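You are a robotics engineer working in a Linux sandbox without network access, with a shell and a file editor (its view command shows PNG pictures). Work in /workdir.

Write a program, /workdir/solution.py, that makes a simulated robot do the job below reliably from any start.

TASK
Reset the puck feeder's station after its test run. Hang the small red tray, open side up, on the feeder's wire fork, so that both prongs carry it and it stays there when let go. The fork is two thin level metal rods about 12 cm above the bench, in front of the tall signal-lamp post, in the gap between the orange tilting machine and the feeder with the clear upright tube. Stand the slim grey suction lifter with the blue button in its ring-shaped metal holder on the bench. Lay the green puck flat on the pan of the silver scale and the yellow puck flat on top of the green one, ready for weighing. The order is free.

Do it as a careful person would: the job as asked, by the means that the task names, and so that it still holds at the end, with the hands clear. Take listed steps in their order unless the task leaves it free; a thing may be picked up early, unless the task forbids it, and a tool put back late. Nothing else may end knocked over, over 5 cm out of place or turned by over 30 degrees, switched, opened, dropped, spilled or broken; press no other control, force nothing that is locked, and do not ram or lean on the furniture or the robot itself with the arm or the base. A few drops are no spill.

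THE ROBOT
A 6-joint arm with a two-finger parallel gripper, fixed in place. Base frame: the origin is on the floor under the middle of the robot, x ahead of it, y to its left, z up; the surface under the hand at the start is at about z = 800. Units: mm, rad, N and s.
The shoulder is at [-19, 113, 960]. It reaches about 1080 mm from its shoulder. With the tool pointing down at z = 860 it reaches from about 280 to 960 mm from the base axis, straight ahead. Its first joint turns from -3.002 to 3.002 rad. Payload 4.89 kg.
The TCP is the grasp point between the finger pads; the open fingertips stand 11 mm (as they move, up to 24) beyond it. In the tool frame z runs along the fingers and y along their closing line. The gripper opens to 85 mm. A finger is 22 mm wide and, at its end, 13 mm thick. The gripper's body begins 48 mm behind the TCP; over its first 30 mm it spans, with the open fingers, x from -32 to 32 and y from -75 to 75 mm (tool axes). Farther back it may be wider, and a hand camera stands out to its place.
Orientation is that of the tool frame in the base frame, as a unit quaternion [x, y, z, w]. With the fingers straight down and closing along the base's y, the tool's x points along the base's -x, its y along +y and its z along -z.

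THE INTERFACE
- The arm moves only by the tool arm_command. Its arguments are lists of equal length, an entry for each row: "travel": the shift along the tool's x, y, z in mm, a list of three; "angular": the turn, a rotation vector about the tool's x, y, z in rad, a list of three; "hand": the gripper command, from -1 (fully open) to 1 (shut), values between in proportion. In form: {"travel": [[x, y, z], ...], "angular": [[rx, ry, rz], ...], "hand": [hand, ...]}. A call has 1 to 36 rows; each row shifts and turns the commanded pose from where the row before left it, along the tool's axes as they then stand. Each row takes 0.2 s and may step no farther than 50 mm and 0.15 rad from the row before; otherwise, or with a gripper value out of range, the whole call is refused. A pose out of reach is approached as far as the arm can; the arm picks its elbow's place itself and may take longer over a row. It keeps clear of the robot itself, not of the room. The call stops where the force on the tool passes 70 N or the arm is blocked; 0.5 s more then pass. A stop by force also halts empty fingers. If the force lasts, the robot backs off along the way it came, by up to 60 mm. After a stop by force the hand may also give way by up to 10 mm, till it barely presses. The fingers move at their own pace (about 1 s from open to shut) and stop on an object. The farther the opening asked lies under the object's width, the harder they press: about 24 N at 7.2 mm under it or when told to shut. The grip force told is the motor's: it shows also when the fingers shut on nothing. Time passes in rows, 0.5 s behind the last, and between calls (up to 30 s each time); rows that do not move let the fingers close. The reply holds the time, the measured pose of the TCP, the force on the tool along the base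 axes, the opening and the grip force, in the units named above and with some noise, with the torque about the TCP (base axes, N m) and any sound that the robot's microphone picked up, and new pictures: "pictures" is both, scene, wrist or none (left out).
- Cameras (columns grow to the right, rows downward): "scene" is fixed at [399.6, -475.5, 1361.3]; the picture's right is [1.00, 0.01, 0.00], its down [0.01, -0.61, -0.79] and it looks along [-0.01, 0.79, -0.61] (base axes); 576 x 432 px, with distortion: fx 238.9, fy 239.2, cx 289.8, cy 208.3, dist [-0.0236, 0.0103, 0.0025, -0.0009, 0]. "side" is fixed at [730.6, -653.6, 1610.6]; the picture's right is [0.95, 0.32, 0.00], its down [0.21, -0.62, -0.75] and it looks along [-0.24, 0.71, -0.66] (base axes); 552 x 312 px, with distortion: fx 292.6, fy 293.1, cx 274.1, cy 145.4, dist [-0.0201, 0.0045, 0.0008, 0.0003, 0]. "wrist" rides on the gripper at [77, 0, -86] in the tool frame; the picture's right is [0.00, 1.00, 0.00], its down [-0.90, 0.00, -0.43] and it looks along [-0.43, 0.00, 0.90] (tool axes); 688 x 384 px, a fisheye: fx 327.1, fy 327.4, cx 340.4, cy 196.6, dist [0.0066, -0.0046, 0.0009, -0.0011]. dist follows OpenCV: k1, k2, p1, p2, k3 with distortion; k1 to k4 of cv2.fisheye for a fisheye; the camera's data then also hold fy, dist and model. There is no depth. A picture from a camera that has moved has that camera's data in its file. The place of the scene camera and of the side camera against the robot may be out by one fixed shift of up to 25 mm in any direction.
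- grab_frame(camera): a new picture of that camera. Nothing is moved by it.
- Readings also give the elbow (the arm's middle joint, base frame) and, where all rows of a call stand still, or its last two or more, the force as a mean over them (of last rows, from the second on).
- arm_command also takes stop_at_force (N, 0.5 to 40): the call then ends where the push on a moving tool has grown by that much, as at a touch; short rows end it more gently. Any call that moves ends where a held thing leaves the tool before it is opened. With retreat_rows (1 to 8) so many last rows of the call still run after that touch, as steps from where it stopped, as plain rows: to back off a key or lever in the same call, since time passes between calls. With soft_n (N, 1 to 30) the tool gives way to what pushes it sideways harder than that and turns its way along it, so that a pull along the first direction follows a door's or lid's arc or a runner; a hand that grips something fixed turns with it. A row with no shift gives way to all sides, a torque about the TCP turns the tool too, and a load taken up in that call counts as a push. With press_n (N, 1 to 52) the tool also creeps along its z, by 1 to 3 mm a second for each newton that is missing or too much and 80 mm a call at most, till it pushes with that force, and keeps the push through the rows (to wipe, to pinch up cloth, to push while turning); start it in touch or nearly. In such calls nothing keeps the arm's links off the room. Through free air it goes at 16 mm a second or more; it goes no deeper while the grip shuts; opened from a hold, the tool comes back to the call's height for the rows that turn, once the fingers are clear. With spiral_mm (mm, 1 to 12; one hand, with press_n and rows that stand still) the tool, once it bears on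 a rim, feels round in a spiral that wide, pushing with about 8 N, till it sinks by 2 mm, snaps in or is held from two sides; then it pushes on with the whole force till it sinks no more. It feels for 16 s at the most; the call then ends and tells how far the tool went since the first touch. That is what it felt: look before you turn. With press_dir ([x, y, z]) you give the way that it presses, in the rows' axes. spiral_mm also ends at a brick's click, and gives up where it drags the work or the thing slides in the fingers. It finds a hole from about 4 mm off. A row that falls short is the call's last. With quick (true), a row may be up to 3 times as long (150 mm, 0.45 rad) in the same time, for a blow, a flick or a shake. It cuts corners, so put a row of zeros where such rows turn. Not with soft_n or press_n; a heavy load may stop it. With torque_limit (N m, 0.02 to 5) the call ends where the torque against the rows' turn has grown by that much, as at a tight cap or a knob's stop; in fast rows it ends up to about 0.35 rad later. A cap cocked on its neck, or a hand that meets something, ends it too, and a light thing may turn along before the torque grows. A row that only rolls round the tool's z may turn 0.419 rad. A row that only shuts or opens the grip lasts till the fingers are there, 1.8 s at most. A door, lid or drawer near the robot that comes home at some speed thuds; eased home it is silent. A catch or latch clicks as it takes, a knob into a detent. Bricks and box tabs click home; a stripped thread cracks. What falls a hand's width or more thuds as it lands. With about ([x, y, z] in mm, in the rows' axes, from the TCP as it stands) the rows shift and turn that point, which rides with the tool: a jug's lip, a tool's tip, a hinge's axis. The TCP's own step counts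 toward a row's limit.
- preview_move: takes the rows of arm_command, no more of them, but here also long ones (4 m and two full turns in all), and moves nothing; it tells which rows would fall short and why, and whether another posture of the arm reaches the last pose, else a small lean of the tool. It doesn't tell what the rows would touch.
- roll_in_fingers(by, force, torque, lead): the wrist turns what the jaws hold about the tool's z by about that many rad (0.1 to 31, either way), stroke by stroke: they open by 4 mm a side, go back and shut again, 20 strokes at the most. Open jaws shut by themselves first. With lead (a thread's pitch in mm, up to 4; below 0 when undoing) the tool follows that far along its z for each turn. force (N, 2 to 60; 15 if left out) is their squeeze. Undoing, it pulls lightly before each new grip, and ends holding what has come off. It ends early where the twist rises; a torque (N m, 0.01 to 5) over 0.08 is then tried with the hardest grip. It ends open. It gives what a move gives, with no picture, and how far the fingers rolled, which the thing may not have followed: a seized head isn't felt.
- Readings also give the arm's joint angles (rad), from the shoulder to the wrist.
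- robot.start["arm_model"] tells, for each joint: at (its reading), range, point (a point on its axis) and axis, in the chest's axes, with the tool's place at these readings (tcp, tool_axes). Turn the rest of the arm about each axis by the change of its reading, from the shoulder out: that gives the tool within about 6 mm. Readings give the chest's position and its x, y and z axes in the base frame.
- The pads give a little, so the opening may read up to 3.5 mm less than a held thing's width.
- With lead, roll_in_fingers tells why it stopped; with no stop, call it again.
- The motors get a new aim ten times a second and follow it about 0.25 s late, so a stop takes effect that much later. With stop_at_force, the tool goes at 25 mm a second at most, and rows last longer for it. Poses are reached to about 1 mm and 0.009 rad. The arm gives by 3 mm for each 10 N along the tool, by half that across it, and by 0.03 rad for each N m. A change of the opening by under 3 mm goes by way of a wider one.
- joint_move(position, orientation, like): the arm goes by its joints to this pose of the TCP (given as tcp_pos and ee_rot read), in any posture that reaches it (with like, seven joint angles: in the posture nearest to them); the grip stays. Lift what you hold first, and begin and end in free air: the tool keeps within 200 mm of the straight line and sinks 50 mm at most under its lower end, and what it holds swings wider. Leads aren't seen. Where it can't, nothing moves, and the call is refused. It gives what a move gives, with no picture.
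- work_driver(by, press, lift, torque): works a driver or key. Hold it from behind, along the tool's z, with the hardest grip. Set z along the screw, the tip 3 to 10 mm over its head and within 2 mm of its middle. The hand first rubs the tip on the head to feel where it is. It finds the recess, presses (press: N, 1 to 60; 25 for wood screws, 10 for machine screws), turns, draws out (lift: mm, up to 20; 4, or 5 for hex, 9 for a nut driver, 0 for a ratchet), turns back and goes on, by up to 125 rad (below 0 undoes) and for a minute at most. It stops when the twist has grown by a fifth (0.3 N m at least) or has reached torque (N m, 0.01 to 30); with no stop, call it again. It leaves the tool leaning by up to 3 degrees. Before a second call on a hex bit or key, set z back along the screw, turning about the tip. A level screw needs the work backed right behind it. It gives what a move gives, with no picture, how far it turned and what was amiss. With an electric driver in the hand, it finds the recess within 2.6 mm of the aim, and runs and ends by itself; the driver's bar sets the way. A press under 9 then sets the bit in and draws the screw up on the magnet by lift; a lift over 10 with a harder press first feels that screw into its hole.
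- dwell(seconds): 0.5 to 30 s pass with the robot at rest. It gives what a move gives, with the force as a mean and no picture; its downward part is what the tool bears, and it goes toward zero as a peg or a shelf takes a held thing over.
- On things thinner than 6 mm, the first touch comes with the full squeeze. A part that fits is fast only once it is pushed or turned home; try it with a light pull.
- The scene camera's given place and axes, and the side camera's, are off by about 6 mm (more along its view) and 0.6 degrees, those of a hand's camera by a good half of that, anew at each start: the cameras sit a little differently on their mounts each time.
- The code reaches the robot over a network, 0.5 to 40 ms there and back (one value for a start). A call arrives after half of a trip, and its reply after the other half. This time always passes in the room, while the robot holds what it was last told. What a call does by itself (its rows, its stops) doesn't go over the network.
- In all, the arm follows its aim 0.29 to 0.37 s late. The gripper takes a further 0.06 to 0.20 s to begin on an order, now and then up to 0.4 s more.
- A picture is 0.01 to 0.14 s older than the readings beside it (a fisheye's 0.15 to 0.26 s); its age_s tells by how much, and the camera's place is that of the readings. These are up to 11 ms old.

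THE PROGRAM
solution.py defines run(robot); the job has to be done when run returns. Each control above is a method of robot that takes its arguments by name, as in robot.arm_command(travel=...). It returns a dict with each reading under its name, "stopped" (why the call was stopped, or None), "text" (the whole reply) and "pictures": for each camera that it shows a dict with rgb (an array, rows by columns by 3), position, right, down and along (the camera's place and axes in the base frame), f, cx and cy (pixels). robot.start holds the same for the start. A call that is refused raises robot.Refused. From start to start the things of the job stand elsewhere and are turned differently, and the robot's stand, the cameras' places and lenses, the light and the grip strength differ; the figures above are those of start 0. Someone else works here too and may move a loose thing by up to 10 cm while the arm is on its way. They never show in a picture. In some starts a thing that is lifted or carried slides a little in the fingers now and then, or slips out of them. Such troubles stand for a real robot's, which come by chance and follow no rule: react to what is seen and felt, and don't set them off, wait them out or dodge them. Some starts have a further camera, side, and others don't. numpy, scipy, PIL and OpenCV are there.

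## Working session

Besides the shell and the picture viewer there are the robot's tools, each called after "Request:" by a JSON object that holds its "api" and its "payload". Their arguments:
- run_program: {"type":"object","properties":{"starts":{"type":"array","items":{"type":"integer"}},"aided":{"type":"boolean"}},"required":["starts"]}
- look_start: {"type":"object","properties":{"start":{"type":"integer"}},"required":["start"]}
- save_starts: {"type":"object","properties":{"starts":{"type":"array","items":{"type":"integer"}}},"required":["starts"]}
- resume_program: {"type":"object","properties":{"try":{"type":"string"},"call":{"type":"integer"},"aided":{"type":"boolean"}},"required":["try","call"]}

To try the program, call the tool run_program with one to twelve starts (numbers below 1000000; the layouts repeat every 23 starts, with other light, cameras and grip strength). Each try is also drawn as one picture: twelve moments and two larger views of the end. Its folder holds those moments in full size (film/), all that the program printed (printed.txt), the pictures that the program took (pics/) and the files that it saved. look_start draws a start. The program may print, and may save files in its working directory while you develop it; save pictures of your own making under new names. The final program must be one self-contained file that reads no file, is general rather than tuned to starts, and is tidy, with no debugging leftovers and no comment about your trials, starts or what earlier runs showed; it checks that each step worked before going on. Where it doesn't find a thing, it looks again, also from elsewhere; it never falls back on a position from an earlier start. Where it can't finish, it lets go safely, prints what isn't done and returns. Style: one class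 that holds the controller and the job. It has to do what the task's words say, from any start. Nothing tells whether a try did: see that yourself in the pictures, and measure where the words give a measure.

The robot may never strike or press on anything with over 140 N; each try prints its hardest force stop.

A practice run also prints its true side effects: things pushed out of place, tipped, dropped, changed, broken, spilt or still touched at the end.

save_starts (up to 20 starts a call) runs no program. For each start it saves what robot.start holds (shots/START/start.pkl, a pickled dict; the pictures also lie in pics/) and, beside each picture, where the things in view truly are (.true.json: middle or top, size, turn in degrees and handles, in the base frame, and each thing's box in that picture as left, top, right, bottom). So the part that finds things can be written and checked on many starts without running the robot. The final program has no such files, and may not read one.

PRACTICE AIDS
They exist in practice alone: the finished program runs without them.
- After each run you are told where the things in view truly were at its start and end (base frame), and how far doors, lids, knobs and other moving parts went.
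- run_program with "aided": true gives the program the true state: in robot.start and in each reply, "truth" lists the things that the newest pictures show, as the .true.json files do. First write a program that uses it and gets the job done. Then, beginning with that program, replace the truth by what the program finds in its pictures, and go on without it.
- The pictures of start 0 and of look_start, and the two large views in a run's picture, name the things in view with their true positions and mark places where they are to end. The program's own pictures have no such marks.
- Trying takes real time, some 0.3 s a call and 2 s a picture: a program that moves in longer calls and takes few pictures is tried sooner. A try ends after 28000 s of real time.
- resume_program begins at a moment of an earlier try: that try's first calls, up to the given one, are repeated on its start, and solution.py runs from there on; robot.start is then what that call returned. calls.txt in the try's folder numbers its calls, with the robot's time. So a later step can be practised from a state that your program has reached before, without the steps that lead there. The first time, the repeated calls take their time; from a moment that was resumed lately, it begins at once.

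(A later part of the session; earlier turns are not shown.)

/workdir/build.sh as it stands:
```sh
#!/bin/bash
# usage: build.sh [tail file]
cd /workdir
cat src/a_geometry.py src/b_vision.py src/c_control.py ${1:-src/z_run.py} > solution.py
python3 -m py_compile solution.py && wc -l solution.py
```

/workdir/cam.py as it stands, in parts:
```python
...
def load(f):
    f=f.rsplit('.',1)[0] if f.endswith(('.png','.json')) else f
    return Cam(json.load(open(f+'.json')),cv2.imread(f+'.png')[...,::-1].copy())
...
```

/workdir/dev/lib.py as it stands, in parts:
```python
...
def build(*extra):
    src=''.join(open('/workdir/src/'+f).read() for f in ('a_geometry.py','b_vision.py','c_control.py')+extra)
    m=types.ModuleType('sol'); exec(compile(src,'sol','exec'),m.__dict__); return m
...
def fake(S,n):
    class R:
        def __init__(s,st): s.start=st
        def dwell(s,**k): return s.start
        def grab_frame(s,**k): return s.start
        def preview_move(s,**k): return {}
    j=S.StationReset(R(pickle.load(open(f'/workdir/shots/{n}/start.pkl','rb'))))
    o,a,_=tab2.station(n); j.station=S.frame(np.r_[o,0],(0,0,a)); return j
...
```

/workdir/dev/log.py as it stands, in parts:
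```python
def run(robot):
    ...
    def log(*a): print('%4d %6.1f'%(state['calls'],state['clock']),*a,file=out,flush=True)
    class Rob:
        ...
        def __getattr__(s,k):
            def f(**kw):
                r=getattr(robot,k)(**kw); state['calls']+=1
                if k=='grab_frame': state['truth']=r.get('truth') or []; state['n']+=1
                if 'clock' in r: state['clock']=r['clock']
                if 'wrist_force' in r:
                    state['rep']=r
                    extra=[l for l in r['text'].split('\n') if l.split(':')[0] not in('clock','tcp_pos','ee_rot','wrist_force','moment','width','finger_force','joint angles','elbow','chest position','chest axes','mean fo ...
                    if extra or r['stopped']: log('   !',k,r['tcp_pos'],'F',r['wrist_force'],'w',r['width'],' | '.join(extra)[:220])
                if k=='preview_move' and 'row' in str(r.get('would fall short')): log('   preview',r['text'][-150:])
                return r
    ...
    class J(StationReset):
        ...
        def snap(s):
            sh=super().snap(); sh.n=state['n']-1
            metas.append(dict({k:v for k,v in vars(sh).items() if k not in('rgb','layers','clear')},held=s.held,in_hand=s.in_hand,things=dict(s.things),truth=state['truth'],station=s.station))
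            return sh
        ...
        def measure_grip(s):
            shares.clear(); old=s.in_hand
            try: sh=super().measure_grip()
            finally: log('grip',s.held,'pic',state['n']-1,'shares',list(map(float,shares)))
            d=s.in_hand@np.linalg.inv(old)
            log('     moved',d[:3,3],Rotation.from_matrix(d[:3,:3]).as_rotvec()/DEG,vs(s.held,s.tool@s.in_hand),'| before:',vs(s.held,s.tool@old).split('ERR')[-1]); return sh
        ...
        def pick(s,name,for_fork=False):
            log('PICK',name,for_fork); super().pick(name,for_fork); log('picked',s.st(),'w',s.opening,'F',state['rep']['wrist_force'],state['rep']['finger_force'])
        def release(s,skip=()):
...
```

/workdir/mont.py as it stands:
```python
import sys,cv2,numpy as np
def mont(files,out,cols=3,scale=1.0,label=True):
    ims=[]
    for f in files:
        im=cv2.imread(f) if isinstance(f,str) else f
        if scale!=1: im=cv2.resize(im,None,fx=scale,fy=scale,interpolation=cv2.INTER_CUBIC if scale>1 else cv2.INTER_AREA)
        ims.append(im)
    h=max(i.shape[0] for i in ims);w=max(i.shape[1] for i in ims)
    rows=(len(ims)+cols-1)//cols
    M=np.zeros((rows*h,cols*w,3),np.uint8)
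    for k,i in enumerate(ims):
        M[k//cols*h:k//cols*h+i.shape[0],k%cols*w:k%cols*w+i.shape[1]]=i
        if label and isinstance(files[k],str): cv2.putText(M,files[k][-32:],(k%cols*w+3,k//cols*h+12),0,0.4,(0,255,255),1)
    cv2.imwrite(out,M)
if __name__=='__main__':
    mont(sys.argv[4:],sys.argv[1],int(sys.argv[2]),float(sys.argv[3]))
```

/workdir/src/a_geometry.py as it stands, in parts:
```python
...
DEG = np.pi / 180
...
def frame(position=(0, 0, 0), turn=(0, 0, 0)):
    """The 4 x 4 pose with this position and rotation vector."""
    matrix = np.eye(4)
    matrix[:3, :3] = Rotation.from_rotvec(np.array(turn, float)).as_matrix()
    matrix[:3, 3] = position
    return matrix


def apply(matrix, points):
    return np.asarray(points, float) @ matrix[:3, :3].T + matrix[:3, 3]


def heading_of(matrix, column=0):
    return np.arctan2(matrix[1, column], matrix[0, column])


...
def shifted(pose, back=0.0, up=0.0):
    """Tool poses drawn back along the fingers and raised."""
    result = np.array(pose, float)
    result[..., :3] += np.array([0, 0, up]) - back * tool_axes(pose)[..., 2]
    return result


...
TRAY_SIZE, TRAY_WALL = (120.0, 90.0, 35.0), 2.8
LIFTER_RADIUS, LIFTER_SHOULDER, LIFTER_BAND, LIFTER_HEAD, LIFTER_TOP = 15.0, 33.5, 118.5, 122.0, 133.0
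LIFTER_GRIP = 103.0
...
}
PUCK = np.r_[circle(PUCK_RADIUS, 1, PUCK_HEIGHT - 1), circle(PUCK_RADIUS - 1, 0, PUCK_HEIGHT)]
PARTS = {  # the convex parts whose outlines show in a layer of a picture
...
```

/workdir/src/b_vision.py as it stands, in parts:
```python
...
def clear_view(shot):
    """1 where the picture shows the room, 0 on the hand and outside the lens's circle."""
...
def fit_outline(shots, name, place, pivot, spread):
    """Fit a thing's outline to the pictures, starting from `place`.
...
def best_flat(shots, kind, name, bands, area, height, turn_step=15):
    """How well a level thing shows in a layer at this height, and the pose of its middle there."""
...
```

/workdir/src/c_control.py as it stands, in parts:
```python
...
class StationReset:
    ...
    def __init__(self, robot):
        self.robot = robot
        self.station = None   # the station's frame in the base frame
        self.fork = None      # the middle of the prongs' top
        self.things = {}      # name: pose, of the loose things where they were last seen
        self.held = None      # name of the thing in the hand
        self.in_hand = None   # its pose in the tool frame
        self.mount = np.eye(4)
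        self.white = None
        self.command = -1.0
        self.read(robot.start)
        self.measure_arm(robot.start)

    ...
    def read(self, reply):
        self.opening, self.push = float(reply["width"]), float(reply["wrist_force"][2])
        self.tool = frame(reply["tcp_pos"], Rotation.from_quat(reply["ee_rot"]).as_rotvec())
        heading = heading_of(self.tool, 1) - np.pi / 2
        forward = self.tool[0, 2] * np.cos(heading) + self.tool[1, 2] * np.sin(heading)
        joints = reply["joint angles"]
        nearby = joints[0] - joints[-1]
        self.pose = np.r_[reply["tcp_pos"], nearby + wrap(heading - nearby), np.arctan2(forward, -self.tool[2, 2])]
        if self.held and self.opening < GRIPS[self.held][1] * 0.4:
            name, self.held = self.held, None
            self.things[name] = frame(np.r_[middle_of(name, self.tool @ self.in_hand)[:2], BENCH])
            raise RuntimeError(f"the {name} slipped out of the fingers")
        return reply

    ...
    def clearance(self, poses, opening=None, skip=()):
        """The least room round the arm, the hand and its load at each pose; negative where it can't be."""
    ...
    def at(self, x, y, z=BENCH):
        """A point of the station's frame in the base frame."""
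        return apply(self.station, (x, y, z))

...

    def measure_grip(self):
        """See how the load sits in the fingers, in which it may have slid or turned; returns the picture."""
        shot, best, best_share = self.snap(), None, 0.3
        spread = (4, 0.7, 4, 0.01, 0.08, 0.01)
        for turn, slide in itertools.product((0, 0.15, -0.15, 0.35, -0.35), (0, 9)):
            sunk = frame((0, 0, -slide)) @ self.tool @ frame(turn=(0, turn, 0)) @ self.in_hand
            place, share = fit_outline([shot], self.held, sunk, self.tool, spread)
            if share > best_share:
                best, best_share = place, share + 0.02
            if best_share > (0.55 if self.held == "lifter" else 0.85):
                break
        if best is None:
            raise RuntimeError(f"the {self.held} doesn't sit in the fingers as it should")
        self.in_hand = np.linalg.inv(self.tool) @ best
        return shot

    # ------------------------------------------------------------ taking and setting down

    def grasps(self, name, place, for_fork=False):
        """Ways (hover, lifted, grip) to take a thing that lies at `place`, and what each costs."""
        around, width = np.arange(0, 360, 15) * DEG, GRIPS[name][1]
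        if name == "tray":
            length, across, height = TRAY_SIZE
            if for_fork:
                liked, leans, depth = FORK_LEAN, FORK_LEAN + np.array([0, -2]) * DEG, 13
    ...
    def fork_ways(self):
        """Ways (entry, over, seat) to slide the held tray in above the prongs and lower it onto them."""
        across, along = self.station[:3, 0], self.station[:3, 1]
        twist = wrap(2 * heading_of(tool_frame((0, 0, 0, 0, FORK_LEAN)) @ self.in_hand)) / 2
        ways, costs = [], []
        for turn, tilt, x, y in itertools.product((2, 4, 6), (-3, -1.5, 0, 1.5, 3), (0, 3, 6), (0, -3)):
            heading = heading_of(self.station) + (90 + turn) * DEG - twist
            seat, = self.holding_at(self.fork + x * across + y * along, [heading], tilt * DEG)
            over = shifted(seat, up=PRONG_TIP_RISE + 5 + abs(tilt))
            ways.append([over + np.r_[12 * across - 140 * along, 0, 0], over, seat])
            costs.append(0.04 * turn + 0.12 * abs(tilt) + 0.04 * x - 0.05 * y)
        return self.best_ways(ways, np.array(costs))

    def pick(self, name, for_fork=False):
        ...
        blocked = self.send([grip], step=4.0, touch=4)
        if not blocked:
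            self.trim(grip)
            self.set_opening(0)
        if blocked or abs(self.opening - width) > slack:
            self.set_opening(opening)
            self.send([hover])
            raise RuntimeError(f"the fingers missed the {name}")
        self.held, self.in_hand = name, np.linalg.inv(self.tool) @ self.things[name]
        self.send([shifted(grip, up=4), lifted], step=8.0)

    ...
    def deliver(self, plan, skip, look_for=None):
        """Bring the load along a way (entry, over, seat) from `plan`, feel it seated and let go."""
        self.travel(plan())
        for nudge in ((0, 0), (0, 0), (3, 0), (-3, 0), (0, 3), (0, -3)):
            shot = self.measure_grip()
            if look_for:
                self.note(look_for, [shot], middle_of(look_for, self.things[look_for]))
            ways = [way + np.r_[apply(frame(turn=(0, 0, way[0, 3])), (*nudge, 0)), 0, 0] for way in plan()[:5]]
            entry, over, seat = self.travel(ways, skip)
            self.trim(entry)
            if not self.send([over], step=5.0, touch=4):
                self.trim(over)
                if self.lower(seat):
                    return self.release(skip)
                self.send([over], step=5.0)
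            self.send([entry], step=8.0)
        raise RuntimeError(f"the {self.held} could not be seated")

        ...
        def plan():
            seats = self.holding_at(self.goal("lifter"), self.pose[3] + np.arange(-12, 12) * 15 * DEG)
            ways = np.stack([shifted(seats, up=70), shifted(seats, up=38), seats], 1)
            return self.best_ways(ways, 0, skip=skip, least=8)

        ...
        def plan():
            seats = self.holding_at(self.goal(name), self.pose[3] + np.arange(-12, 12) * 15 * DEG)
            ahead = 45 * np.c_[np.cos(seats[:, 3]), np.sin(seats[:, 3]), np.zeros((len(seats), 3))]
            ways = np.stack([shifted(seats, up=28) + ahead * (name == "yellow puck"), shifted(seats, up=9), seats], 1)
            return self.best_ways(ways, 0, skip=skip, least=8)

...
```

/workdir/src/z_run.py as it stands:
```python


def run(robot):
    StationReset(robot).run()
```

```bash
cd /workdir && python3 mont.py /tmp/m.png 2 1.2 runs/012_start2/pics/{095,100,110,126,147,151}_wrist.png && python3 - <<'E'
import pickle,numpy as np
np.set_printoptions(suppress=True,precision=1)
m,mount,white,st=pickle.load(open('/workdir/runs/012_start2/metas.pkl','rb'))
for k in (15,16,18,19,20):
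    print(k,[t for t in m[k]['truth'] if 'fork' in t['name'] or 'catch' in t['name']])
E
ls runs/012_start2/pics/*wrist.png | wc -l
```

```text
15 [{'name': 'catch tray', 'centre': [504.0, -85.0, 817.0], 'size': [90.0, 120.0, 35.0], 'yaw': 105.0, 'tilt': 0, 'foot_top_z': [800.0, 835.0]}, {'name': 'tray fork under the feeder outlet', 'top': [661.0, 455.0, 925.0], 'size': [92.0, 124.0], 'yaw': 0.0}]
16 [{'name': 'catch tray', 'centre': [504.0, -85.0, 817.0], 'size': [90.0, 120.0, 35.0], 'yaw': 105.0, 'tilt': 0, 'foot_top_z': [800.0, 835.0]}, {'name': 'tray fork under the feeder outlet', 'top': [661.0, 455.0, 925.0], 'size': [92.0, 124.0], 'yaw': 0.0}]
18 [{'name': 'catch tray', 'centre': [671.0, 313.0, 957.0], 'size': [90.0, 120.0, 35.0], 'yaw': -178.0, 'tilt': 0, 'foot_top_z': [939.0, 975.0]}, {'name': 'tray fork under the feeder outlet', 'top': [661.0, 455.0, 925.0], 'size': [92.0, 124.0], 'yaw': 0.0}]
19 [{'name': 'catch tray', 'centre': [674.0, 310.0, 951.0], 'size': [90.0, 120.0, 35.0], 'yaw': -179.0, 'tilt': 2, 'foot_top_z': [931.0, 970.0]}, {'name': 'tray fork under the feeder outlet', 'top': [661.0, 455.0, 925.0], 'size': [92.0, 124.0], 'yaw': 0.0}]
20 [{'name': 'catch tray', 'centre': [660.0, 451.0, 942.0], 'size': [90.0, 120.0, 35.0], 'yaw': -178.0, 'tilt': 0, 'foot_top_z': [925.0, 960.0]}, {'name': 'tray fork under the feeder outlet', 'top': [661.0, 455.0, 925.0], 'size': [92.0, 124.0], 'yaw': 0.0}]
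33
```

View /tmp/m.png

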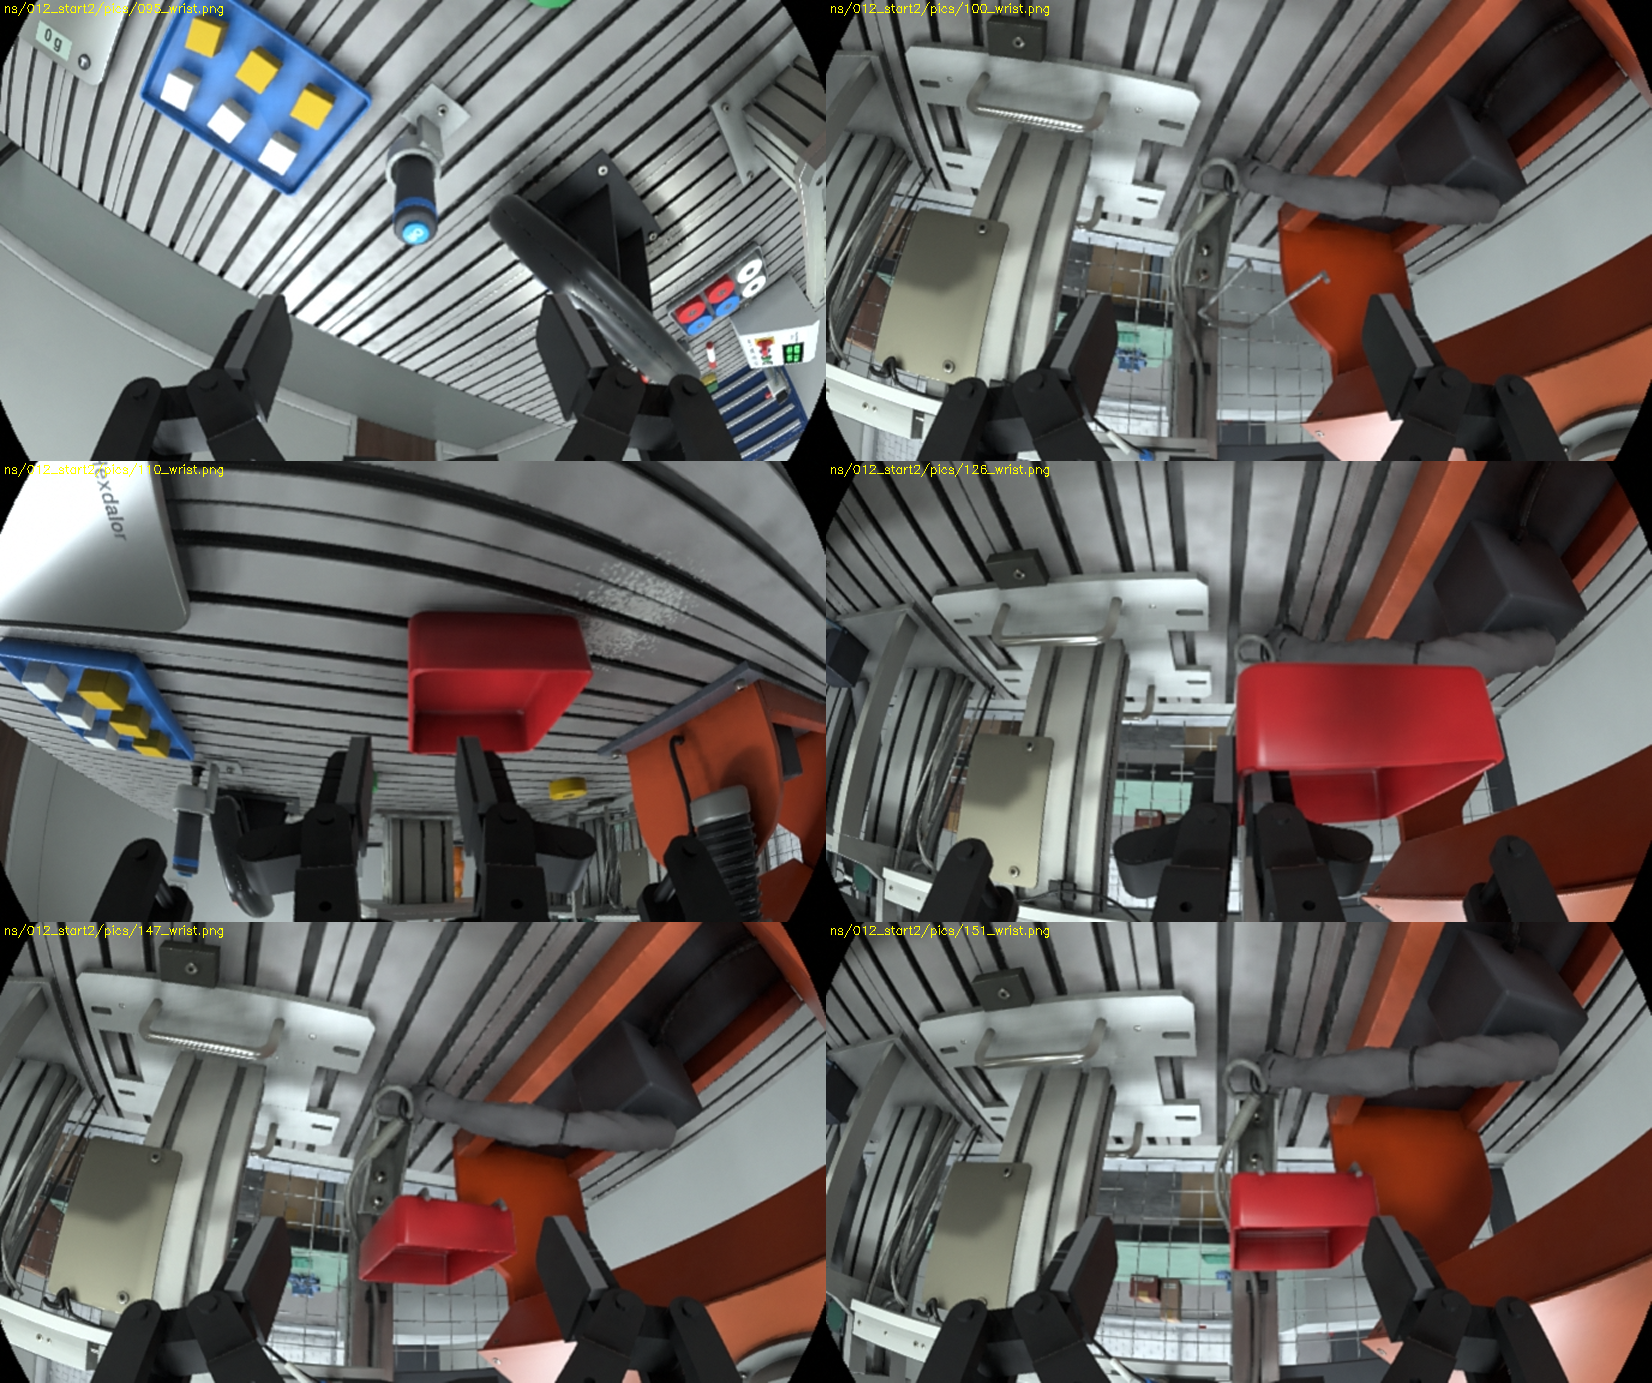

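```bash
cd /workdir && python3 - <<'E'
import sys; sys.path.insert(0,'dev')
from lib import *
S=build(); np.set_printoptions(suppress=True,precision=1,linewidth=200)
m,mount,white,st=pickle.load(open('runs/012_start2/metas.pkl','rb'))
j=fake(S,2); j.station=st; j.fork=j.at(0,0,925); j.things=m[18]['things']; j.held='tray'; j.in_hand=m[18]['in_hand']
ways=j.fork_ways()
for w in ways[:4]:
    print(np.r_[S.apply(np.linalg.inv(st),w[2][:3]),w[2][3:]/S.DEG],[float(j.clearance([S.shifted(w[2],up=u)])[0].round(1)) for u in (0,6,11,14,17,20,25)],[float(j.clearance([S.shifted(w[0],up=u)])[0].round(1)) for u in (0,5,10,15)])
files=sorted(glob.glob('runs/012_start2/pics/*_wrist.png'))[1:]
def shot(k):
    s=types.SimpleNamespace(**m[k]); s.rgb=cv2.imread(files[k])[...,::-1].copy(); s.layers={}; s.white=white; s.camera=s.given@mount; s.clear=S.clear_view(s); return s
s=shot(23); sc=m[23]['things']['scale']; print(sc[:3,3])
area=S.frame(sc[:3,3]*(1,1,0),(0,0,S.heading_of(st))),(-280,280),(-280,280)
a,p=S.best_flat([s],"edges","scale",[(-200,-6,-1.5),(-3,3,1)],area,18,5); print(a,p[:3,3],S.heading_of(p)/S.DEG)
mont([files[k] for k in (12,22,23,28)],'/tmp/m.png',2)
E
```

```text
[ 44.7 -44.1 964.5  91.7  39.5] [6.5, 7.3, 4.4, 3.0, 1.9, 0.8, -1.5] [36.6, 35.1, 34.2, 33.8]
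[ 50.7 -45.1 963.4  91.7  41. ] [6.6, 10.1, 7.1, 5.6, 4.4, 3.5, 1.0] [39.1, 41.1, 40.2, 39.9]
[ 47.7 -44.1 964.5  91.7  39.5] [8.5, 7.1, 4.2, 2.8, 1.7, 0.8, -1.5] [39.4, 38.0, 37.2, 36.8]
[ 47.7 -45.1 963.4  91.7  41. ] [4.6, 9.1, 7.1, 5.6, 4.4, 3.5, 1.0] [37.6, 38.2, 37.3, 36.9]
[ 394.2 -356.   800. ]
0.2900382 [ 116.9 -400.6  818. ] -0.02557905844169777
```

View /tmp/m.png

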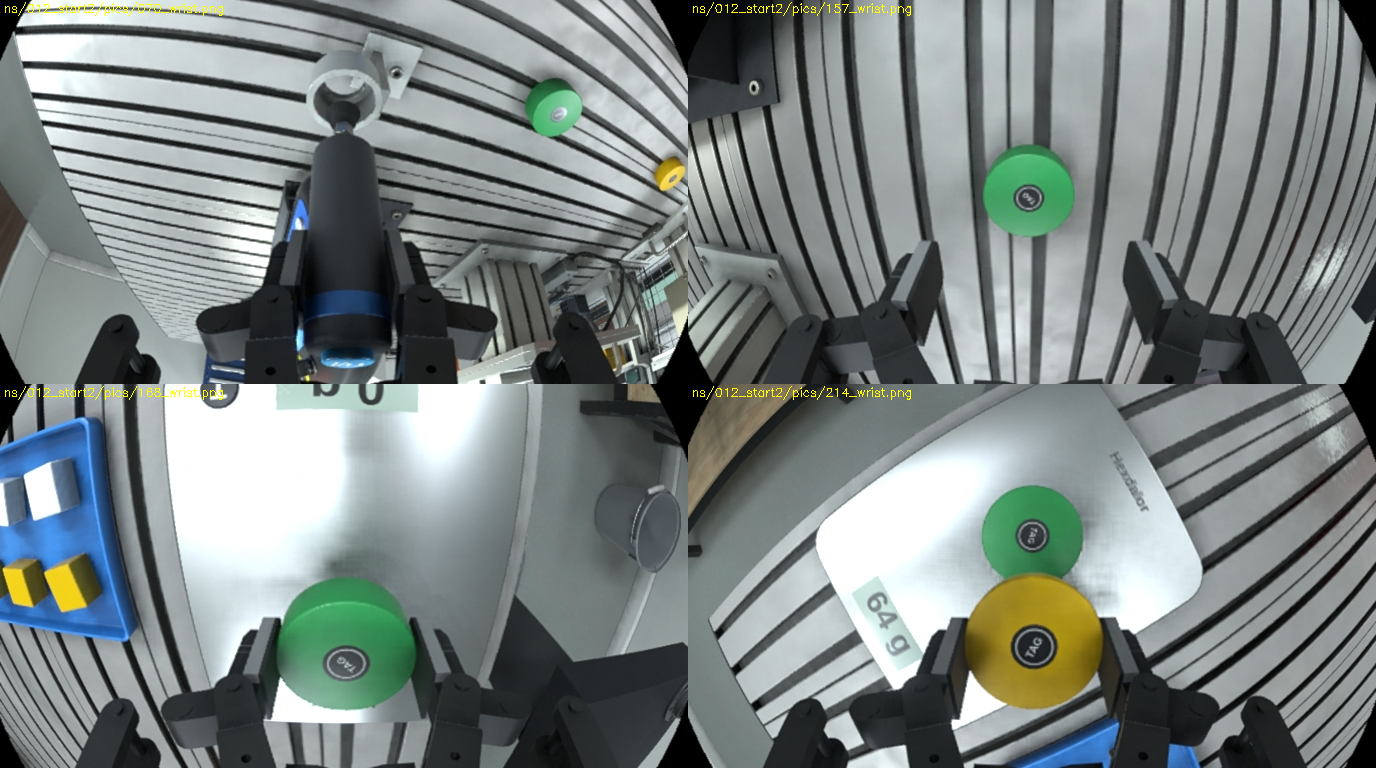

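```bash
cd /workdir && python3 - <<'E'
import re
p='src/c_control.py'; s=open(p).read()
def rep(a,b,n=1):
    global s
    assert s.count(a)>=1,a
    s=s.replace(a,b)
rep('''        self.in_hand = None   # its pose in the tool frame
''','''        self.in_hand = None   # its pose in the tool frame
        self.as_seen = None   # that pose as the hand camera sees it, and how well the outline fitted
''')
rep('''self.opening, self.push = float(reply["width"]), float(reply["wrist_force"][2])''','''self.opening = float(reply["width"])''')
a=s.index('    def measure_grip(self):'); b=s.index('    # ------------------------------------------------------------ taking and setting down')
s=s[:a]+'''    def measure_grip(self):
        """See how far the load has slid or turned in the fingers since it was taken; returns the picture."""
        shot, best, best_share = self.snap(), None, 0.3
        seen, plain = self.as_seen
        for turn, slide in itertools.product((0, 0.15, -0.15, 0.35, -0.35), (0, 9)):
            sunk = frame((0, 0, -slide)) @ self.tool @ frame(turn=(0, turn, 0)) @ seen
            place, share = fit_outline([shot], self.held, sunk, self.tool, GRIP_PLAY)
            if share > best_share:
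                best, best_share = np.linalg.inv(self.tool) @ place, share + 0.02
            if best_share > 0.85 * plain:
                break
        if best is None:
            raise RuntimeError(f"the {self.held} doesn't sit in the fingers as it should")
        self.in_hand, self.as_seen = best @ np.linalg.inv(seen) @ self.in_hand, (best, plain)
        return shot

'''+s[b:]
rep('''        self.held, self.in_hand = name, np.linalg.inv(self.tool) @ self.things[name]
''','''        seen, share = fit_outline([self.snap()], name, self.things[name], self.tool, GRIP_PLAY)
        self.held, self.in_hand = name, np.linalg.inv(self.tool) @ self.things[name]
        self.as_seen = np.linalg.inv(self.tool) @ seen, share
''')
rep('''ways.append([over + np.r_[12 * across - 140 * along, 0, 0], over, seat])''','''ways.append([shifted(over, up=7) + np.r_[12 * across - 140 * along, 0, 0], over, seat])''')
rep('''        for nudge in ((0, 0), (0, 0), (3, 0), (-3, 0), (0, 3), (0, -3)):''','''        for ahead, aside, up in ((0, 0, 0), (0, 0, 2), (3, 0, 3), (-3, 0, 3), (0, 3, 4), (0, -3, 4)):''')
rep('''            ways = [way + np.r_[apply(frame(turn=(0, 0, way[0, 3])), (*nudge, 0)), 0, 0] for way in plan()[:5]]
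''','''            ways = plan()[:5]
            for way in ways:
                way[:, :3] += apply(frame(turn=(0, 0, way[0, 3])), [(ahead, aside, lift) for lift in (up, up, 0)])
''')
open(p,'w').write(s)
p='src/a_geometry.py'; s=open(p).read()
rep('''PUCK = np.r_[''','''GRIP_PLAY = (4, 0.7, 4, 0.01, 0.08, 0.01)  # likely shifts and turns of a load between the pads, in the tool's axes
PUCK = np.r_[''')
rep("LIFTER_RADIUS, LIFTER_SHOULDER, LIFTER_BAND, LIFTER_HEAD, LIFTER_TOP = 15.0, 33.5, 118.5, 122.0, 133.0","LIFTER_RADIUS, LIFTER_BAND, LIFTER_HEAD, LIFTER_TOP = 15.0, 118.5, 122.0, 133.0")
open(p,'w').write(s)
p='dev/log.py'; s=open(p).read()
rep("log('picked',s.st(),'w',s.opening,'F',state['rep']['wrist_force'],state['rep']['finger_force'])","d=s.as_seen[0]@np.linalg.inv(s.in_hand); log('picked',s.st(),'w',s.opening,'F',state['rep']['wrist_force'],state['rep']['finger_force'],'bias',d[:3,3],Rotation.from_matrix(d[:3,:3]).as_rotvec()/DEG,'share %.2f'%s.as_seen[1])")
rep("if extra or r['stopped']: log(","if any('as much as was asked' not in l for l in extra) or (r['stopped'] and kw.get('stop_at_force')!=3): log(")
open(p,'w').write(s)
E
grep -n "LIFTER_SHOULDER\|self.push" src/*.py; ./build.sh dev/log.py
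```

```text
1278 solution.py
```

Request:
{"api": "run_program", "payload": {"starts": [0,1,4,7,11,13], "aided": true}}

```text
start 0: the program ran to its end; ended at 468 s after 365 calls; force stops 0; side effects: none; picture: runs/013_start0/film.png
truly, at the start (base frame, mm): catch tray middle [346.0, 27.0, 817.0], turned -52.0 degrees; tray fork under the feeder outlet top [611.0, 505.0, 925.0], turned 0.0 degrees; suction lifter middle [689.0, -114.0, 864.0], turned 88.0 degrees; lifter holder top [735.0, -270.0, 842.0], turned 0.0 degrees; puck middle [806.0, -17.0, 810.0], turned 162.0 degrees; bench scale pan top [345.0, -245.0, 818.0], turned 0.0 degrees; puck middle [799.0, 279.0, 810.0], turned 55.0 degrees; orange cradle middle [474.0, 369.0, 1057.0], turned to 41.0 degrees (shut -45.0, open 45.0)
truly, at the end (base frame, mm): catch tray middle [611.0, 502.0, 942.0], turned -178.0 degrees; tray fork under the feeder outlet top [611.0, 505.0, 925.0], turned 0.0 degrees; suction lifter middle [737.0, -271.0, 872.0], turned 93.0 degrees; lifter holder top [735.0, -270.0, 842.0], turned 0.0 degrees; puck middle [346.0, -242.0, 828.0], turned 161.0 degrees; bench scale pan top [345.0, -245.0, 818.0], turned 0.0 degrees; puck middle [346.0, -242.0, 848.0], turned 52.0 degrees; lifter button middle [737.0, -271.0, 939.0], slid to -0.0 (shut 0.0, open 2.0); orange cradle middle [474.0, 369.0, 1057.0], turned to 41.0 degrees (shut -45.0, open 45.0); box middle [966.0, 20.0, 996.0], turned 1.0 degrees; square block middle [580.0, -253.0, 814.0], turned -3.0 degrees; square block middle [520.0, -253.0, 814.0], turned 11.0 degrees; square block middle [640.0, -253.0, 814.0], turned 6.0 degrees
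truly, parts that move: orange cradle turns from -45 (shut) to 45 (open) degrees: 41 at the start, 41 to 41 on the way, 41 at the end; lifter button slides from 0 (shut) to 2 (open) mm: -0 at the start, -0 to -0 on the way, -0 at the end; pendant feed key slides from 0 (shut) to 2 (open) mm: -0 at the start, -0 to -0 on the way, -0 at the end; scan key slides from 0 (shut) to 2 (open) mm: -0 at the start, -0 to -0 on the way, -0 at the end; mode switch turns from -35 (shut) to 35 (open) degrees: 35 at the start, 35 to 35 on the way, 35 at the end; clear key slides from 0 (shut) to 2 (open) mm: -0 at the start, -0 to -0 on the way, -0 at the end; bench scale tare button slides from 0 (shut) to 2 (open) mm: -0 at the start, -0 to -0 on the way, -0 at the end; pusher slides from 0 (shut) to 78 (open) mm: 0 at the start, 0 to 0 on the way, 0 at the end
trouble: the lifter slipped out of the fingers
trouble: the tray slipped out of the fingers
trouble: the tray slipped out of the fingers
trouble: the yellow puck slipped out of the fingers
trouble: the fingers missed the tray
trouble: the tray slipped out of the fingers
done

start 1: the program ran to its end; ended at 329 s after 240 calls; force stops 0; side effects: none; picture: runs/013_start1/film.png
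truly, at the start (base frame, mm): catch tray middle [393.0, 383.0, 817.0], turned 167.0 degrees; tray fork under the feeder outlet top [75.0, 789.0, 925.0], turned 45.0 degrees; suction lifter middle [639.0, 488.0, 864.0], turned -55.0 degrees; lifter holder top [711.0, 329.0, 842.0], turned 45.0 degrees; puck middle [545.0, 681.0, 810.0], turned -155.0 degrees; bench scale pan top [406.0, 82.0, 818.0], turned 45.0 degrees; puck middle [443.0, 709.0, 810.0], turned 155.0 degrees; bench scale tare button middle [518.0, 47.0, 819.0], slid to -0.0 (shut 0.0, open 2.0); square block middle [579.0, 156.0, 814.0], turned 50.0 degrees; square block middle [535.0, 200.0, 814.0], turned 56.0 degrees; bench scale middle [419.0, 69.0, 809.0], turned 45.0 degrees; square block middle [622.0, 199.0, 814.0], turned 37.0 degrees; square block middle [578.0, 243.0, 814.0], turned 42.0 degrees
truly, at the end (base frame, mm): catch tray middle [78.0, 786.0, 942.0], turned -133.0 degrees; tray fork under the feeder outlet top [75.0, 789.0, 925.0], turned 45.0 degrees; suction lifter middle [713.0, 331.0, 872.0], turned -55.0 degrees; lifter holder top [711.0, 329.0, 842.0], turned 45.0 degrees; puck middle [405.0, 83.0, 828.0], turned -155.0 degrees; bench scale pan top [406.0, 82.0, 818.0], turned 45.0 degrees; puck middle [406.0, 83.0, 848.0], turned 156.0 degrees; lifter button middle [713.0, 331.0, 939.0], slid to -0.0 (shut 0.0, open 2.0); orange cradle middle [74.0, 596.0, 1057.0], turned to 41.0 degrees (shut -45.0, open 45.0); square block middle [578.0, 243.0, 814.0], turned 42.0 degrees; square block middle [535.0, 200.0, 814.0], turned 56.0 degrees; square block middle [620.0, 285.0, 814.0], turned 51.0 degrees; box middle [669.0, 697.0, 996.0], turned 46.0 degrees
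truly, parts that move: bench scale tare button slides from 0 (shut) to 2 (open) mm: -0 at the start, -0 to -0 on the way, -0 at the end; orange cradle turns from -45 (shut) to 45 (open) degrees: 41 at the start, 41 to 41 on the way, 41 at the end; lifter button slides from 0 (shut) to 2 (open) mm: -0 at the start, -0 to -0 on the way, -0 at the end; mode switch turns from -35 (shut) to 35 (open) degrees: 35 at the start, 35 to 35 on the way, 35 at the end; pendant feed key slides from 0 (shut) to 2 (open) mm: -0 at the start, -0 to -0 on the way, -0 at the end; scan key slides from 0 (shut) to 2 (open) mm: -0 at the start, -0 to -0 on the way, -0 at the end; clear key slides from 0 (shut) to 2 (open) mm: -0 at the start, -0 to -0 on the way, -0 at the end; pusher slides from 0 (shut) to 78 (open) mm: 0 at the start, 0 to 0 on the way, 0 at the end
trouble: the fingers missed the tray
trouble: something is in the way of the yellow puck
done

start 4: the program ran to its end; ended at 298 s after 230 calls; force stops 0; side effects: none; picture: runs/013_start4/film.png
truly, at the start (base frame, mm): catch tray middle [334.0, -263.0, 817.0], turned 41.0 degrees; tray fork under the feeder outlet top [860.0, -75.0, 925.0], turned -45.0 degrees; suction lifter middle [552.0, -493.0, 864.0], turned -96.0 degrees; lifter holder top [400.0, -710.0, 842.0], turned -45.0 degrees; puck middle [600.0, -647.0, 810.0], turned 75.0 degrees; bench scale pan top [156.0, -402.0, 818.0], turned -45.0 degrees; puck middle [764.0, -447.0, 810.0], turned -162.0 degrees; orange cradle middle [667.0, -74.0, 1057.0], turned to 41.0 degrees (shut -45.0, open 45.0)
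truly, at the end (base frame, mm): catch tray middle [855.0, -78.0, 942.0], turned -42.0 degrees; tray fork under the feeder outlet top [860.0, -75.0, 925.0], turned -45.0 degrees; suction lifter middle [402.0, -711.0, 872.0], turned -96.0 degrees; lifter holder top [400.0, -710.0, 842.0], turned -45.0 degrees; puck middle [157.0, -401.0, 828.0], turned 75.0 degrees; bench scale pan top [156.0, -402.0, 818.0], turned -45.0 degrees; puck middle [157.0, -400.0, 848.0], turned -162.0 degrees; lifter button middle [402.0, -711.0, 939.0], slid to -0.0 (shut 0.0, open 2.0); orange cradle middle [667.0, -74.0, 1057.0], turned to 41.0 degrees (shut -45.0, open 45.0); square block middle [317.0, -574.0, 814.0], turned -48.0 degrees; square block middle [275.0, -532.0, 814.0], turned -34.0 degrees; square block middle [359.0, -616.0, 814.0], turned -39.0 degrees; box middle [768.0, -668.0, 996.0], turned -44.0 degrees; block tray middle [296.0, -595.0, 808.0], turned -46.0 degrees
truly, parts that move: orange cradle turns from -45 (shut) to 45 (open) degrees: 41 at the start, 41 to 41 on the way, 41 at the end; lifter button slides from 0 (shut) to 2 (open) mm: -0 at the start, -0 to -0 on the way, -0 at the end; pendant feed key slides from 0 (shut) to 2 (open) mm: -0 at the start, -0 to -0 on the way, -0 at the end; scan key slides from 0 (shut) to 2 (open) mm: -0 at the start, -0 to -0 on the way, -0 at the end; mode switch turns from -35 (shut) to 35 (open) degrees: 35 at the start, 35 to 35 on the way, 35 at the end; clear key slides from 0 (shut) to 2 (open) mm: -0 at the start, -0 to -0 on the way, -0 at the end; bench scale tare button slides from 0 (shut) to 2 (open) mm: -0 at the start, -0 to -0 on the way, -0 at the end; pusher slides from 0 (shut) to 78 (open) mm: 0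 at the start, 0 to 0 on the way, 0 at the end
trouble: something is in the way of the yellow puck
done

start 7: the program ran to its end; ended at 303 s after 221 calls; force stops 0; side effects: none; picture: runs/013_start7/film.png
truly, at the start (base frame, mm): catch tray middle [363.0, -269.0, 817.0], turned 23.0 degrees; tray fork under the feeder outlet top [860.0, -146.0, 925.0], turned -45.0 degrees; suction lifter middle [643.0, -705.0, 864.0], turned 32.0 degrees; lifter holder top [400.0, -781.0, 842.0], turned -45.0 degrees; puck middle [570.0, -611.0, 810.0], turned 115.0 degrees; bench scale pan top [168.0, -411.0, 818.0], turned -45.0 degrees; puck middle [780.0, -515.0, 810.0], turned -79.0 degrees; bench scale middle [155.0, -424.0, 809.0], turned -45.0 degrees; square block middle [286.0, -540.0, 814.0], turned -34.0 degrees; orange cradle middle [667.0, -145.0, 1057.0], turned to 41.0 degrees (shut -45.0, open 45.0)
truly, at the end (base frame, mm): catch tray middle [857.0, -149.0, 942.0], turned -43.0 degrees; tray fork under the feeder outlet top [860.0, -146.0, 925.0], turned -45.0 degrees; suction lifter middle [400.0, -783.0, 872.0], turned 31.0 degrees; lifter holder top [400.0, -781.0, 842.0], turned -45.0 degrees; puck middle [169.0, -411.0, 828.0], turned 114.0 degrees; bench scale pan top [168.0, -411.0, 818.0], turned -45.0 degrees; puck middle [168.0, -413.0, 848.0], turned -80.0 degrees; lifter button middle [400.0, -783.0, 939.0], slid to -0.0 (shut 0.0, open 2.0); square block middle [371.0, -625.0, 814.0], turned -39.0 degrees; square block middle [328.0, -583.0, 814.0], turned -48.0 degrees; square block middle [286.0, -540.0, 814.0], turned -34.0 degrees; orange cradle middle [667.0, -145.0, 1057.0], turned to 41.0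 degrees (shut -45.0, open 45.0); block tray middle [307.0, -604.0, 808.0], turned -46.0 degrees; square block middle [327.0, -669.0, 814.0], turned -43.0 degrees; square block middle [284.0, -626.0, 814.0], turned -53.0 degrees; box middle [768.0, -739.0, 996.0], turned -44.0 degrees
truly, parts that move: orange cradle turns from -45 (shut) to 45 (open) degrees: 41 at the start, 41 to 41 on the way, 41 at the end; bench scale tare button slides from 0 (shut) to 2 (open) mm: -0 at the start, -0 to -0 on the way, -0 at the end; lifter button slides from 0 (shut) to 2 (open) mm: -0 at the start, -0 to -0 on the way, -0 at the end; pendant feed key slides from 0 (shut) to 2 (open) mm: -0 at the start, -0 to -0 on the way, -0 at the end; scan key slides from 0 (shut) to 2 (open) mm: -0 at the start, -0 to -0 on the way, -0 at the end; clear key slides from 0 (shut) to 2 (open) mm: -0 at the start, -0 to -0 on the way, -0 at the end; mode switch turns from -35 (shut) to 35 (open) degrees: 35 at the start, 35 to 35 on the way, 35 at the end; pusher slides from 0 (shut) to 78 (open) mm: 0 at the start, 0 to 0 on the way, 0 at the end
done

start 11: the program ran to its end; ended at 260 s after 190 calls; force stops 0; side effects: none; picture: runs/013_start11/film.png
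truly, at the start (base frame, mm): catch tray middle [485.0, -93.0, 817.0], turned 6.0 degrees; suction lifter middle [669.0, -143.0, 864.0], turned -120.0 degrees; lifter holder top [735.0, -370.0, 842.0], turned 0.0 degrees; puck middle [748.0, -125.0, 810.0], turned -41.0 degrees; bench scale pan top [345.0, -377.0, 818.0], turned 0.0 degrees; puck middle [832.0, -22.0, 810.0], turned -156.0 degrees; lifter button middle [669.0, -143.0, 931.0], slid to -0.0 (shut 0.0, open 2.0); square block middle [520.0, -385.0, 814.0], turned 11.0 degrees; square block middle [580.0, -385.0, 814.0], turned -3.0 degrees; square block middle [520.0, -447.0, 814.0], turned 5.0 degrees; square block middle [640.0, -385.0, 814.0], turned 6.0 degrees; block tray middle [580.0, -415.0, 808.0], turned -1.0 degrees; square block middle [580.0, -447.0, 814.0], turned -8.0 degrees; bench scale middle [345.0, -395.0, 809.0], turned 0.0 degrees; bench scale tare button middle [400.0, -481.0, 819.0], slid to -0.0 (shut 0.0, open 2.0); square block middle [640.0, -447.0, 814.0], turned 2.0 degrees
truly, at the end (base frame, mm): catch tray middle [611.0, 401.0, 942.0], turned 2.0 degrees; tray fork under the feeder outlet top [611.0, 405.0, 925.0], turned 0.0 degrees; suction lifter middle [738.0, -371.0, 872.0], turned -121.0 degrees; lifter holder top [735.0, -370.0, 842.0], turned 0.0 degrees; puck middle [346.0, -374.0, 828.0], turned -40.0 degrees; bench scale pan top [345.0, -377.0, 818.0], turned 0.0 degrees; puck middle [346.0, -374.0, 848.0], turned -156.0 degrees; lifter button middle [738.0, -371.0, 939.0], slid to -0.0 (shut 0.0, open 2.0); orange cradle middle [474.0, 269.0, 1057.0], turned to 41.0 degrees (shut -45.0, open 45.0); box middle [966.0, -80.0, 996.0], turned 1.0 degrees
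truly, parts that move: lifter button slides from 0 (shut) to 2 (open) mm: -0 at the start, -0 to -0 on the way, -0 at the end; bench scale tare button slides from 0 (shut) to 2 (open) mm: -0 at the start, -0 to -0 on the way, -0 at the end; orange cradle turns from -45 (shut) to 45 (open) degrees: 41 at the start, 41 to 41 on the way, 41 at the end; pusher slides from 0 (shut) to 78 (open) mm: 0 at the start, 0 to 0 on the way, 0 at the end; pendant feed key slides from 0 (shut) to 2 (open) mm: -0 at the start, -0 to -0 on the way, -0 at the end; scan key slides from 0 (shut) to 2 (open) mm: -0 at the start, -0 to -0 on the way, -0 at the end; clear key slides from 0 (shut) to 2 (open) mm: -0 at the start, -0 to -0 on the way, -0 at the end; mode switch turns from -35 (shut) to 35 (open) degrees: 35 at the start, 35 to 35 on the way, 35 at the end
done

start 13: the program ran to its end; ended at 329 s after 233 calls; force stops 0; side effects: none; picture: runs/013_start13/film.png
truly, at the start (base frame, mm): catch tray middle [456.0, -193.0, 817.0], turned -121.0 degrees; tray fork under the feeder outlet top [931.0, -145.0, 925.0], turned -45.0 degrees; suction lifter middle [659.0, -673.0, 864.0], turned 159.0 degrees; lifter holder top [471.0, -781.0, 842.0], turned -45.0 degrees; puck middle [784.0, -554.0, 810.0], turned 118.0 degrees; bench scale pan top [330.0, -370.0, 818.0], turned -45.0 degrees; puck middle [691.0, -580.0, 810.0], turned 49.0 degrees; orange cradle middle [738.0, -145.0, 1057.0], turned to 41.0 degrees (shut -45.0, open 45.0)
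truly, at the end (base frame, mm): catch tray middle [931.0, -147.0, 942.0], turned -44.0 degrees; tray fork under the feeder outlet top [931.0, -145.0, 925.0], turned -45.0 degrees; suction lifter middle [473.0, -783.0, 872.0], turned 158.0 degrees; lifter holder top [471.0, -781.0, 842.0], turned -45.0 degrees; puck middle [329.0, -368.0, 828.0], turned 117.0 degrees; bench scale pan top [330.0, -370.0, 818.0], turned -45.0 degrees; puck middle [330.0, -370.0, 848.0], turned 49.0 degrees; square block middle [490.0, -542.0, 814.0], turned -48.0 degrees; square block middle [448.0, -500.0, 814.0], turned -34.0 degrees; square block middle [533.0, -585.0, 814.0], turned -39.0 degrees; lifter button middle [473.0, -783.0, 939.0], slid to -0.0 (shut 0.0, open 2.0); square block middle [446.0, -586.0, 814.0], turned -53.0 degrees; block tray middle [469.0, -563.0, 808.0], turned -46.0 degrees; square block middle [404.0, -544.0, 814.0], turned -40.0 degrees; square block middle [489.0, -628.0, 814.0], turned -43.0 degrees; orange cradle middle [738.0, -145.0, 1057.0], turned to 41.0 degrees (shut -45.0, open 45.0)
truly, parts that move: orange cradle turns from -45 (shut) to 45 (open) degrees: 41 at the start, 41 to 41 on the way, 41 at the end; bench scale tare button slides from 0 (shut) to 2 (open) mm: -0 at the start, -0 to -0 on the way, -0 at the end; lifter button slides from 0 (shut) to 2 (open) mm: -0 at the start, -0 to -0 on the way, -0 at the end; pendant feed key slides from 0 (shut) to 2 (open) mm: -0 at the start, -0 to -0 on the way, -0 at the end; scan key slides from 0 (shut) to 2 (open) mm: -0 at the start, -0 to -0 on the way, -0 at the end; clear key slides from 0 (shut) to 2 (open) mm: -0 at the start, -0 to -0 on the way, -0 at the end; mode switch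 turns from -35 (shut) to 35 (open) degrees: 35 at the start, 35 to 35 on the way, 35 at the end; pusher slides from 0 (shut) to 78 (open) mm: 0 at the start, 0 to 0 on the way, 0 at the end
done
```

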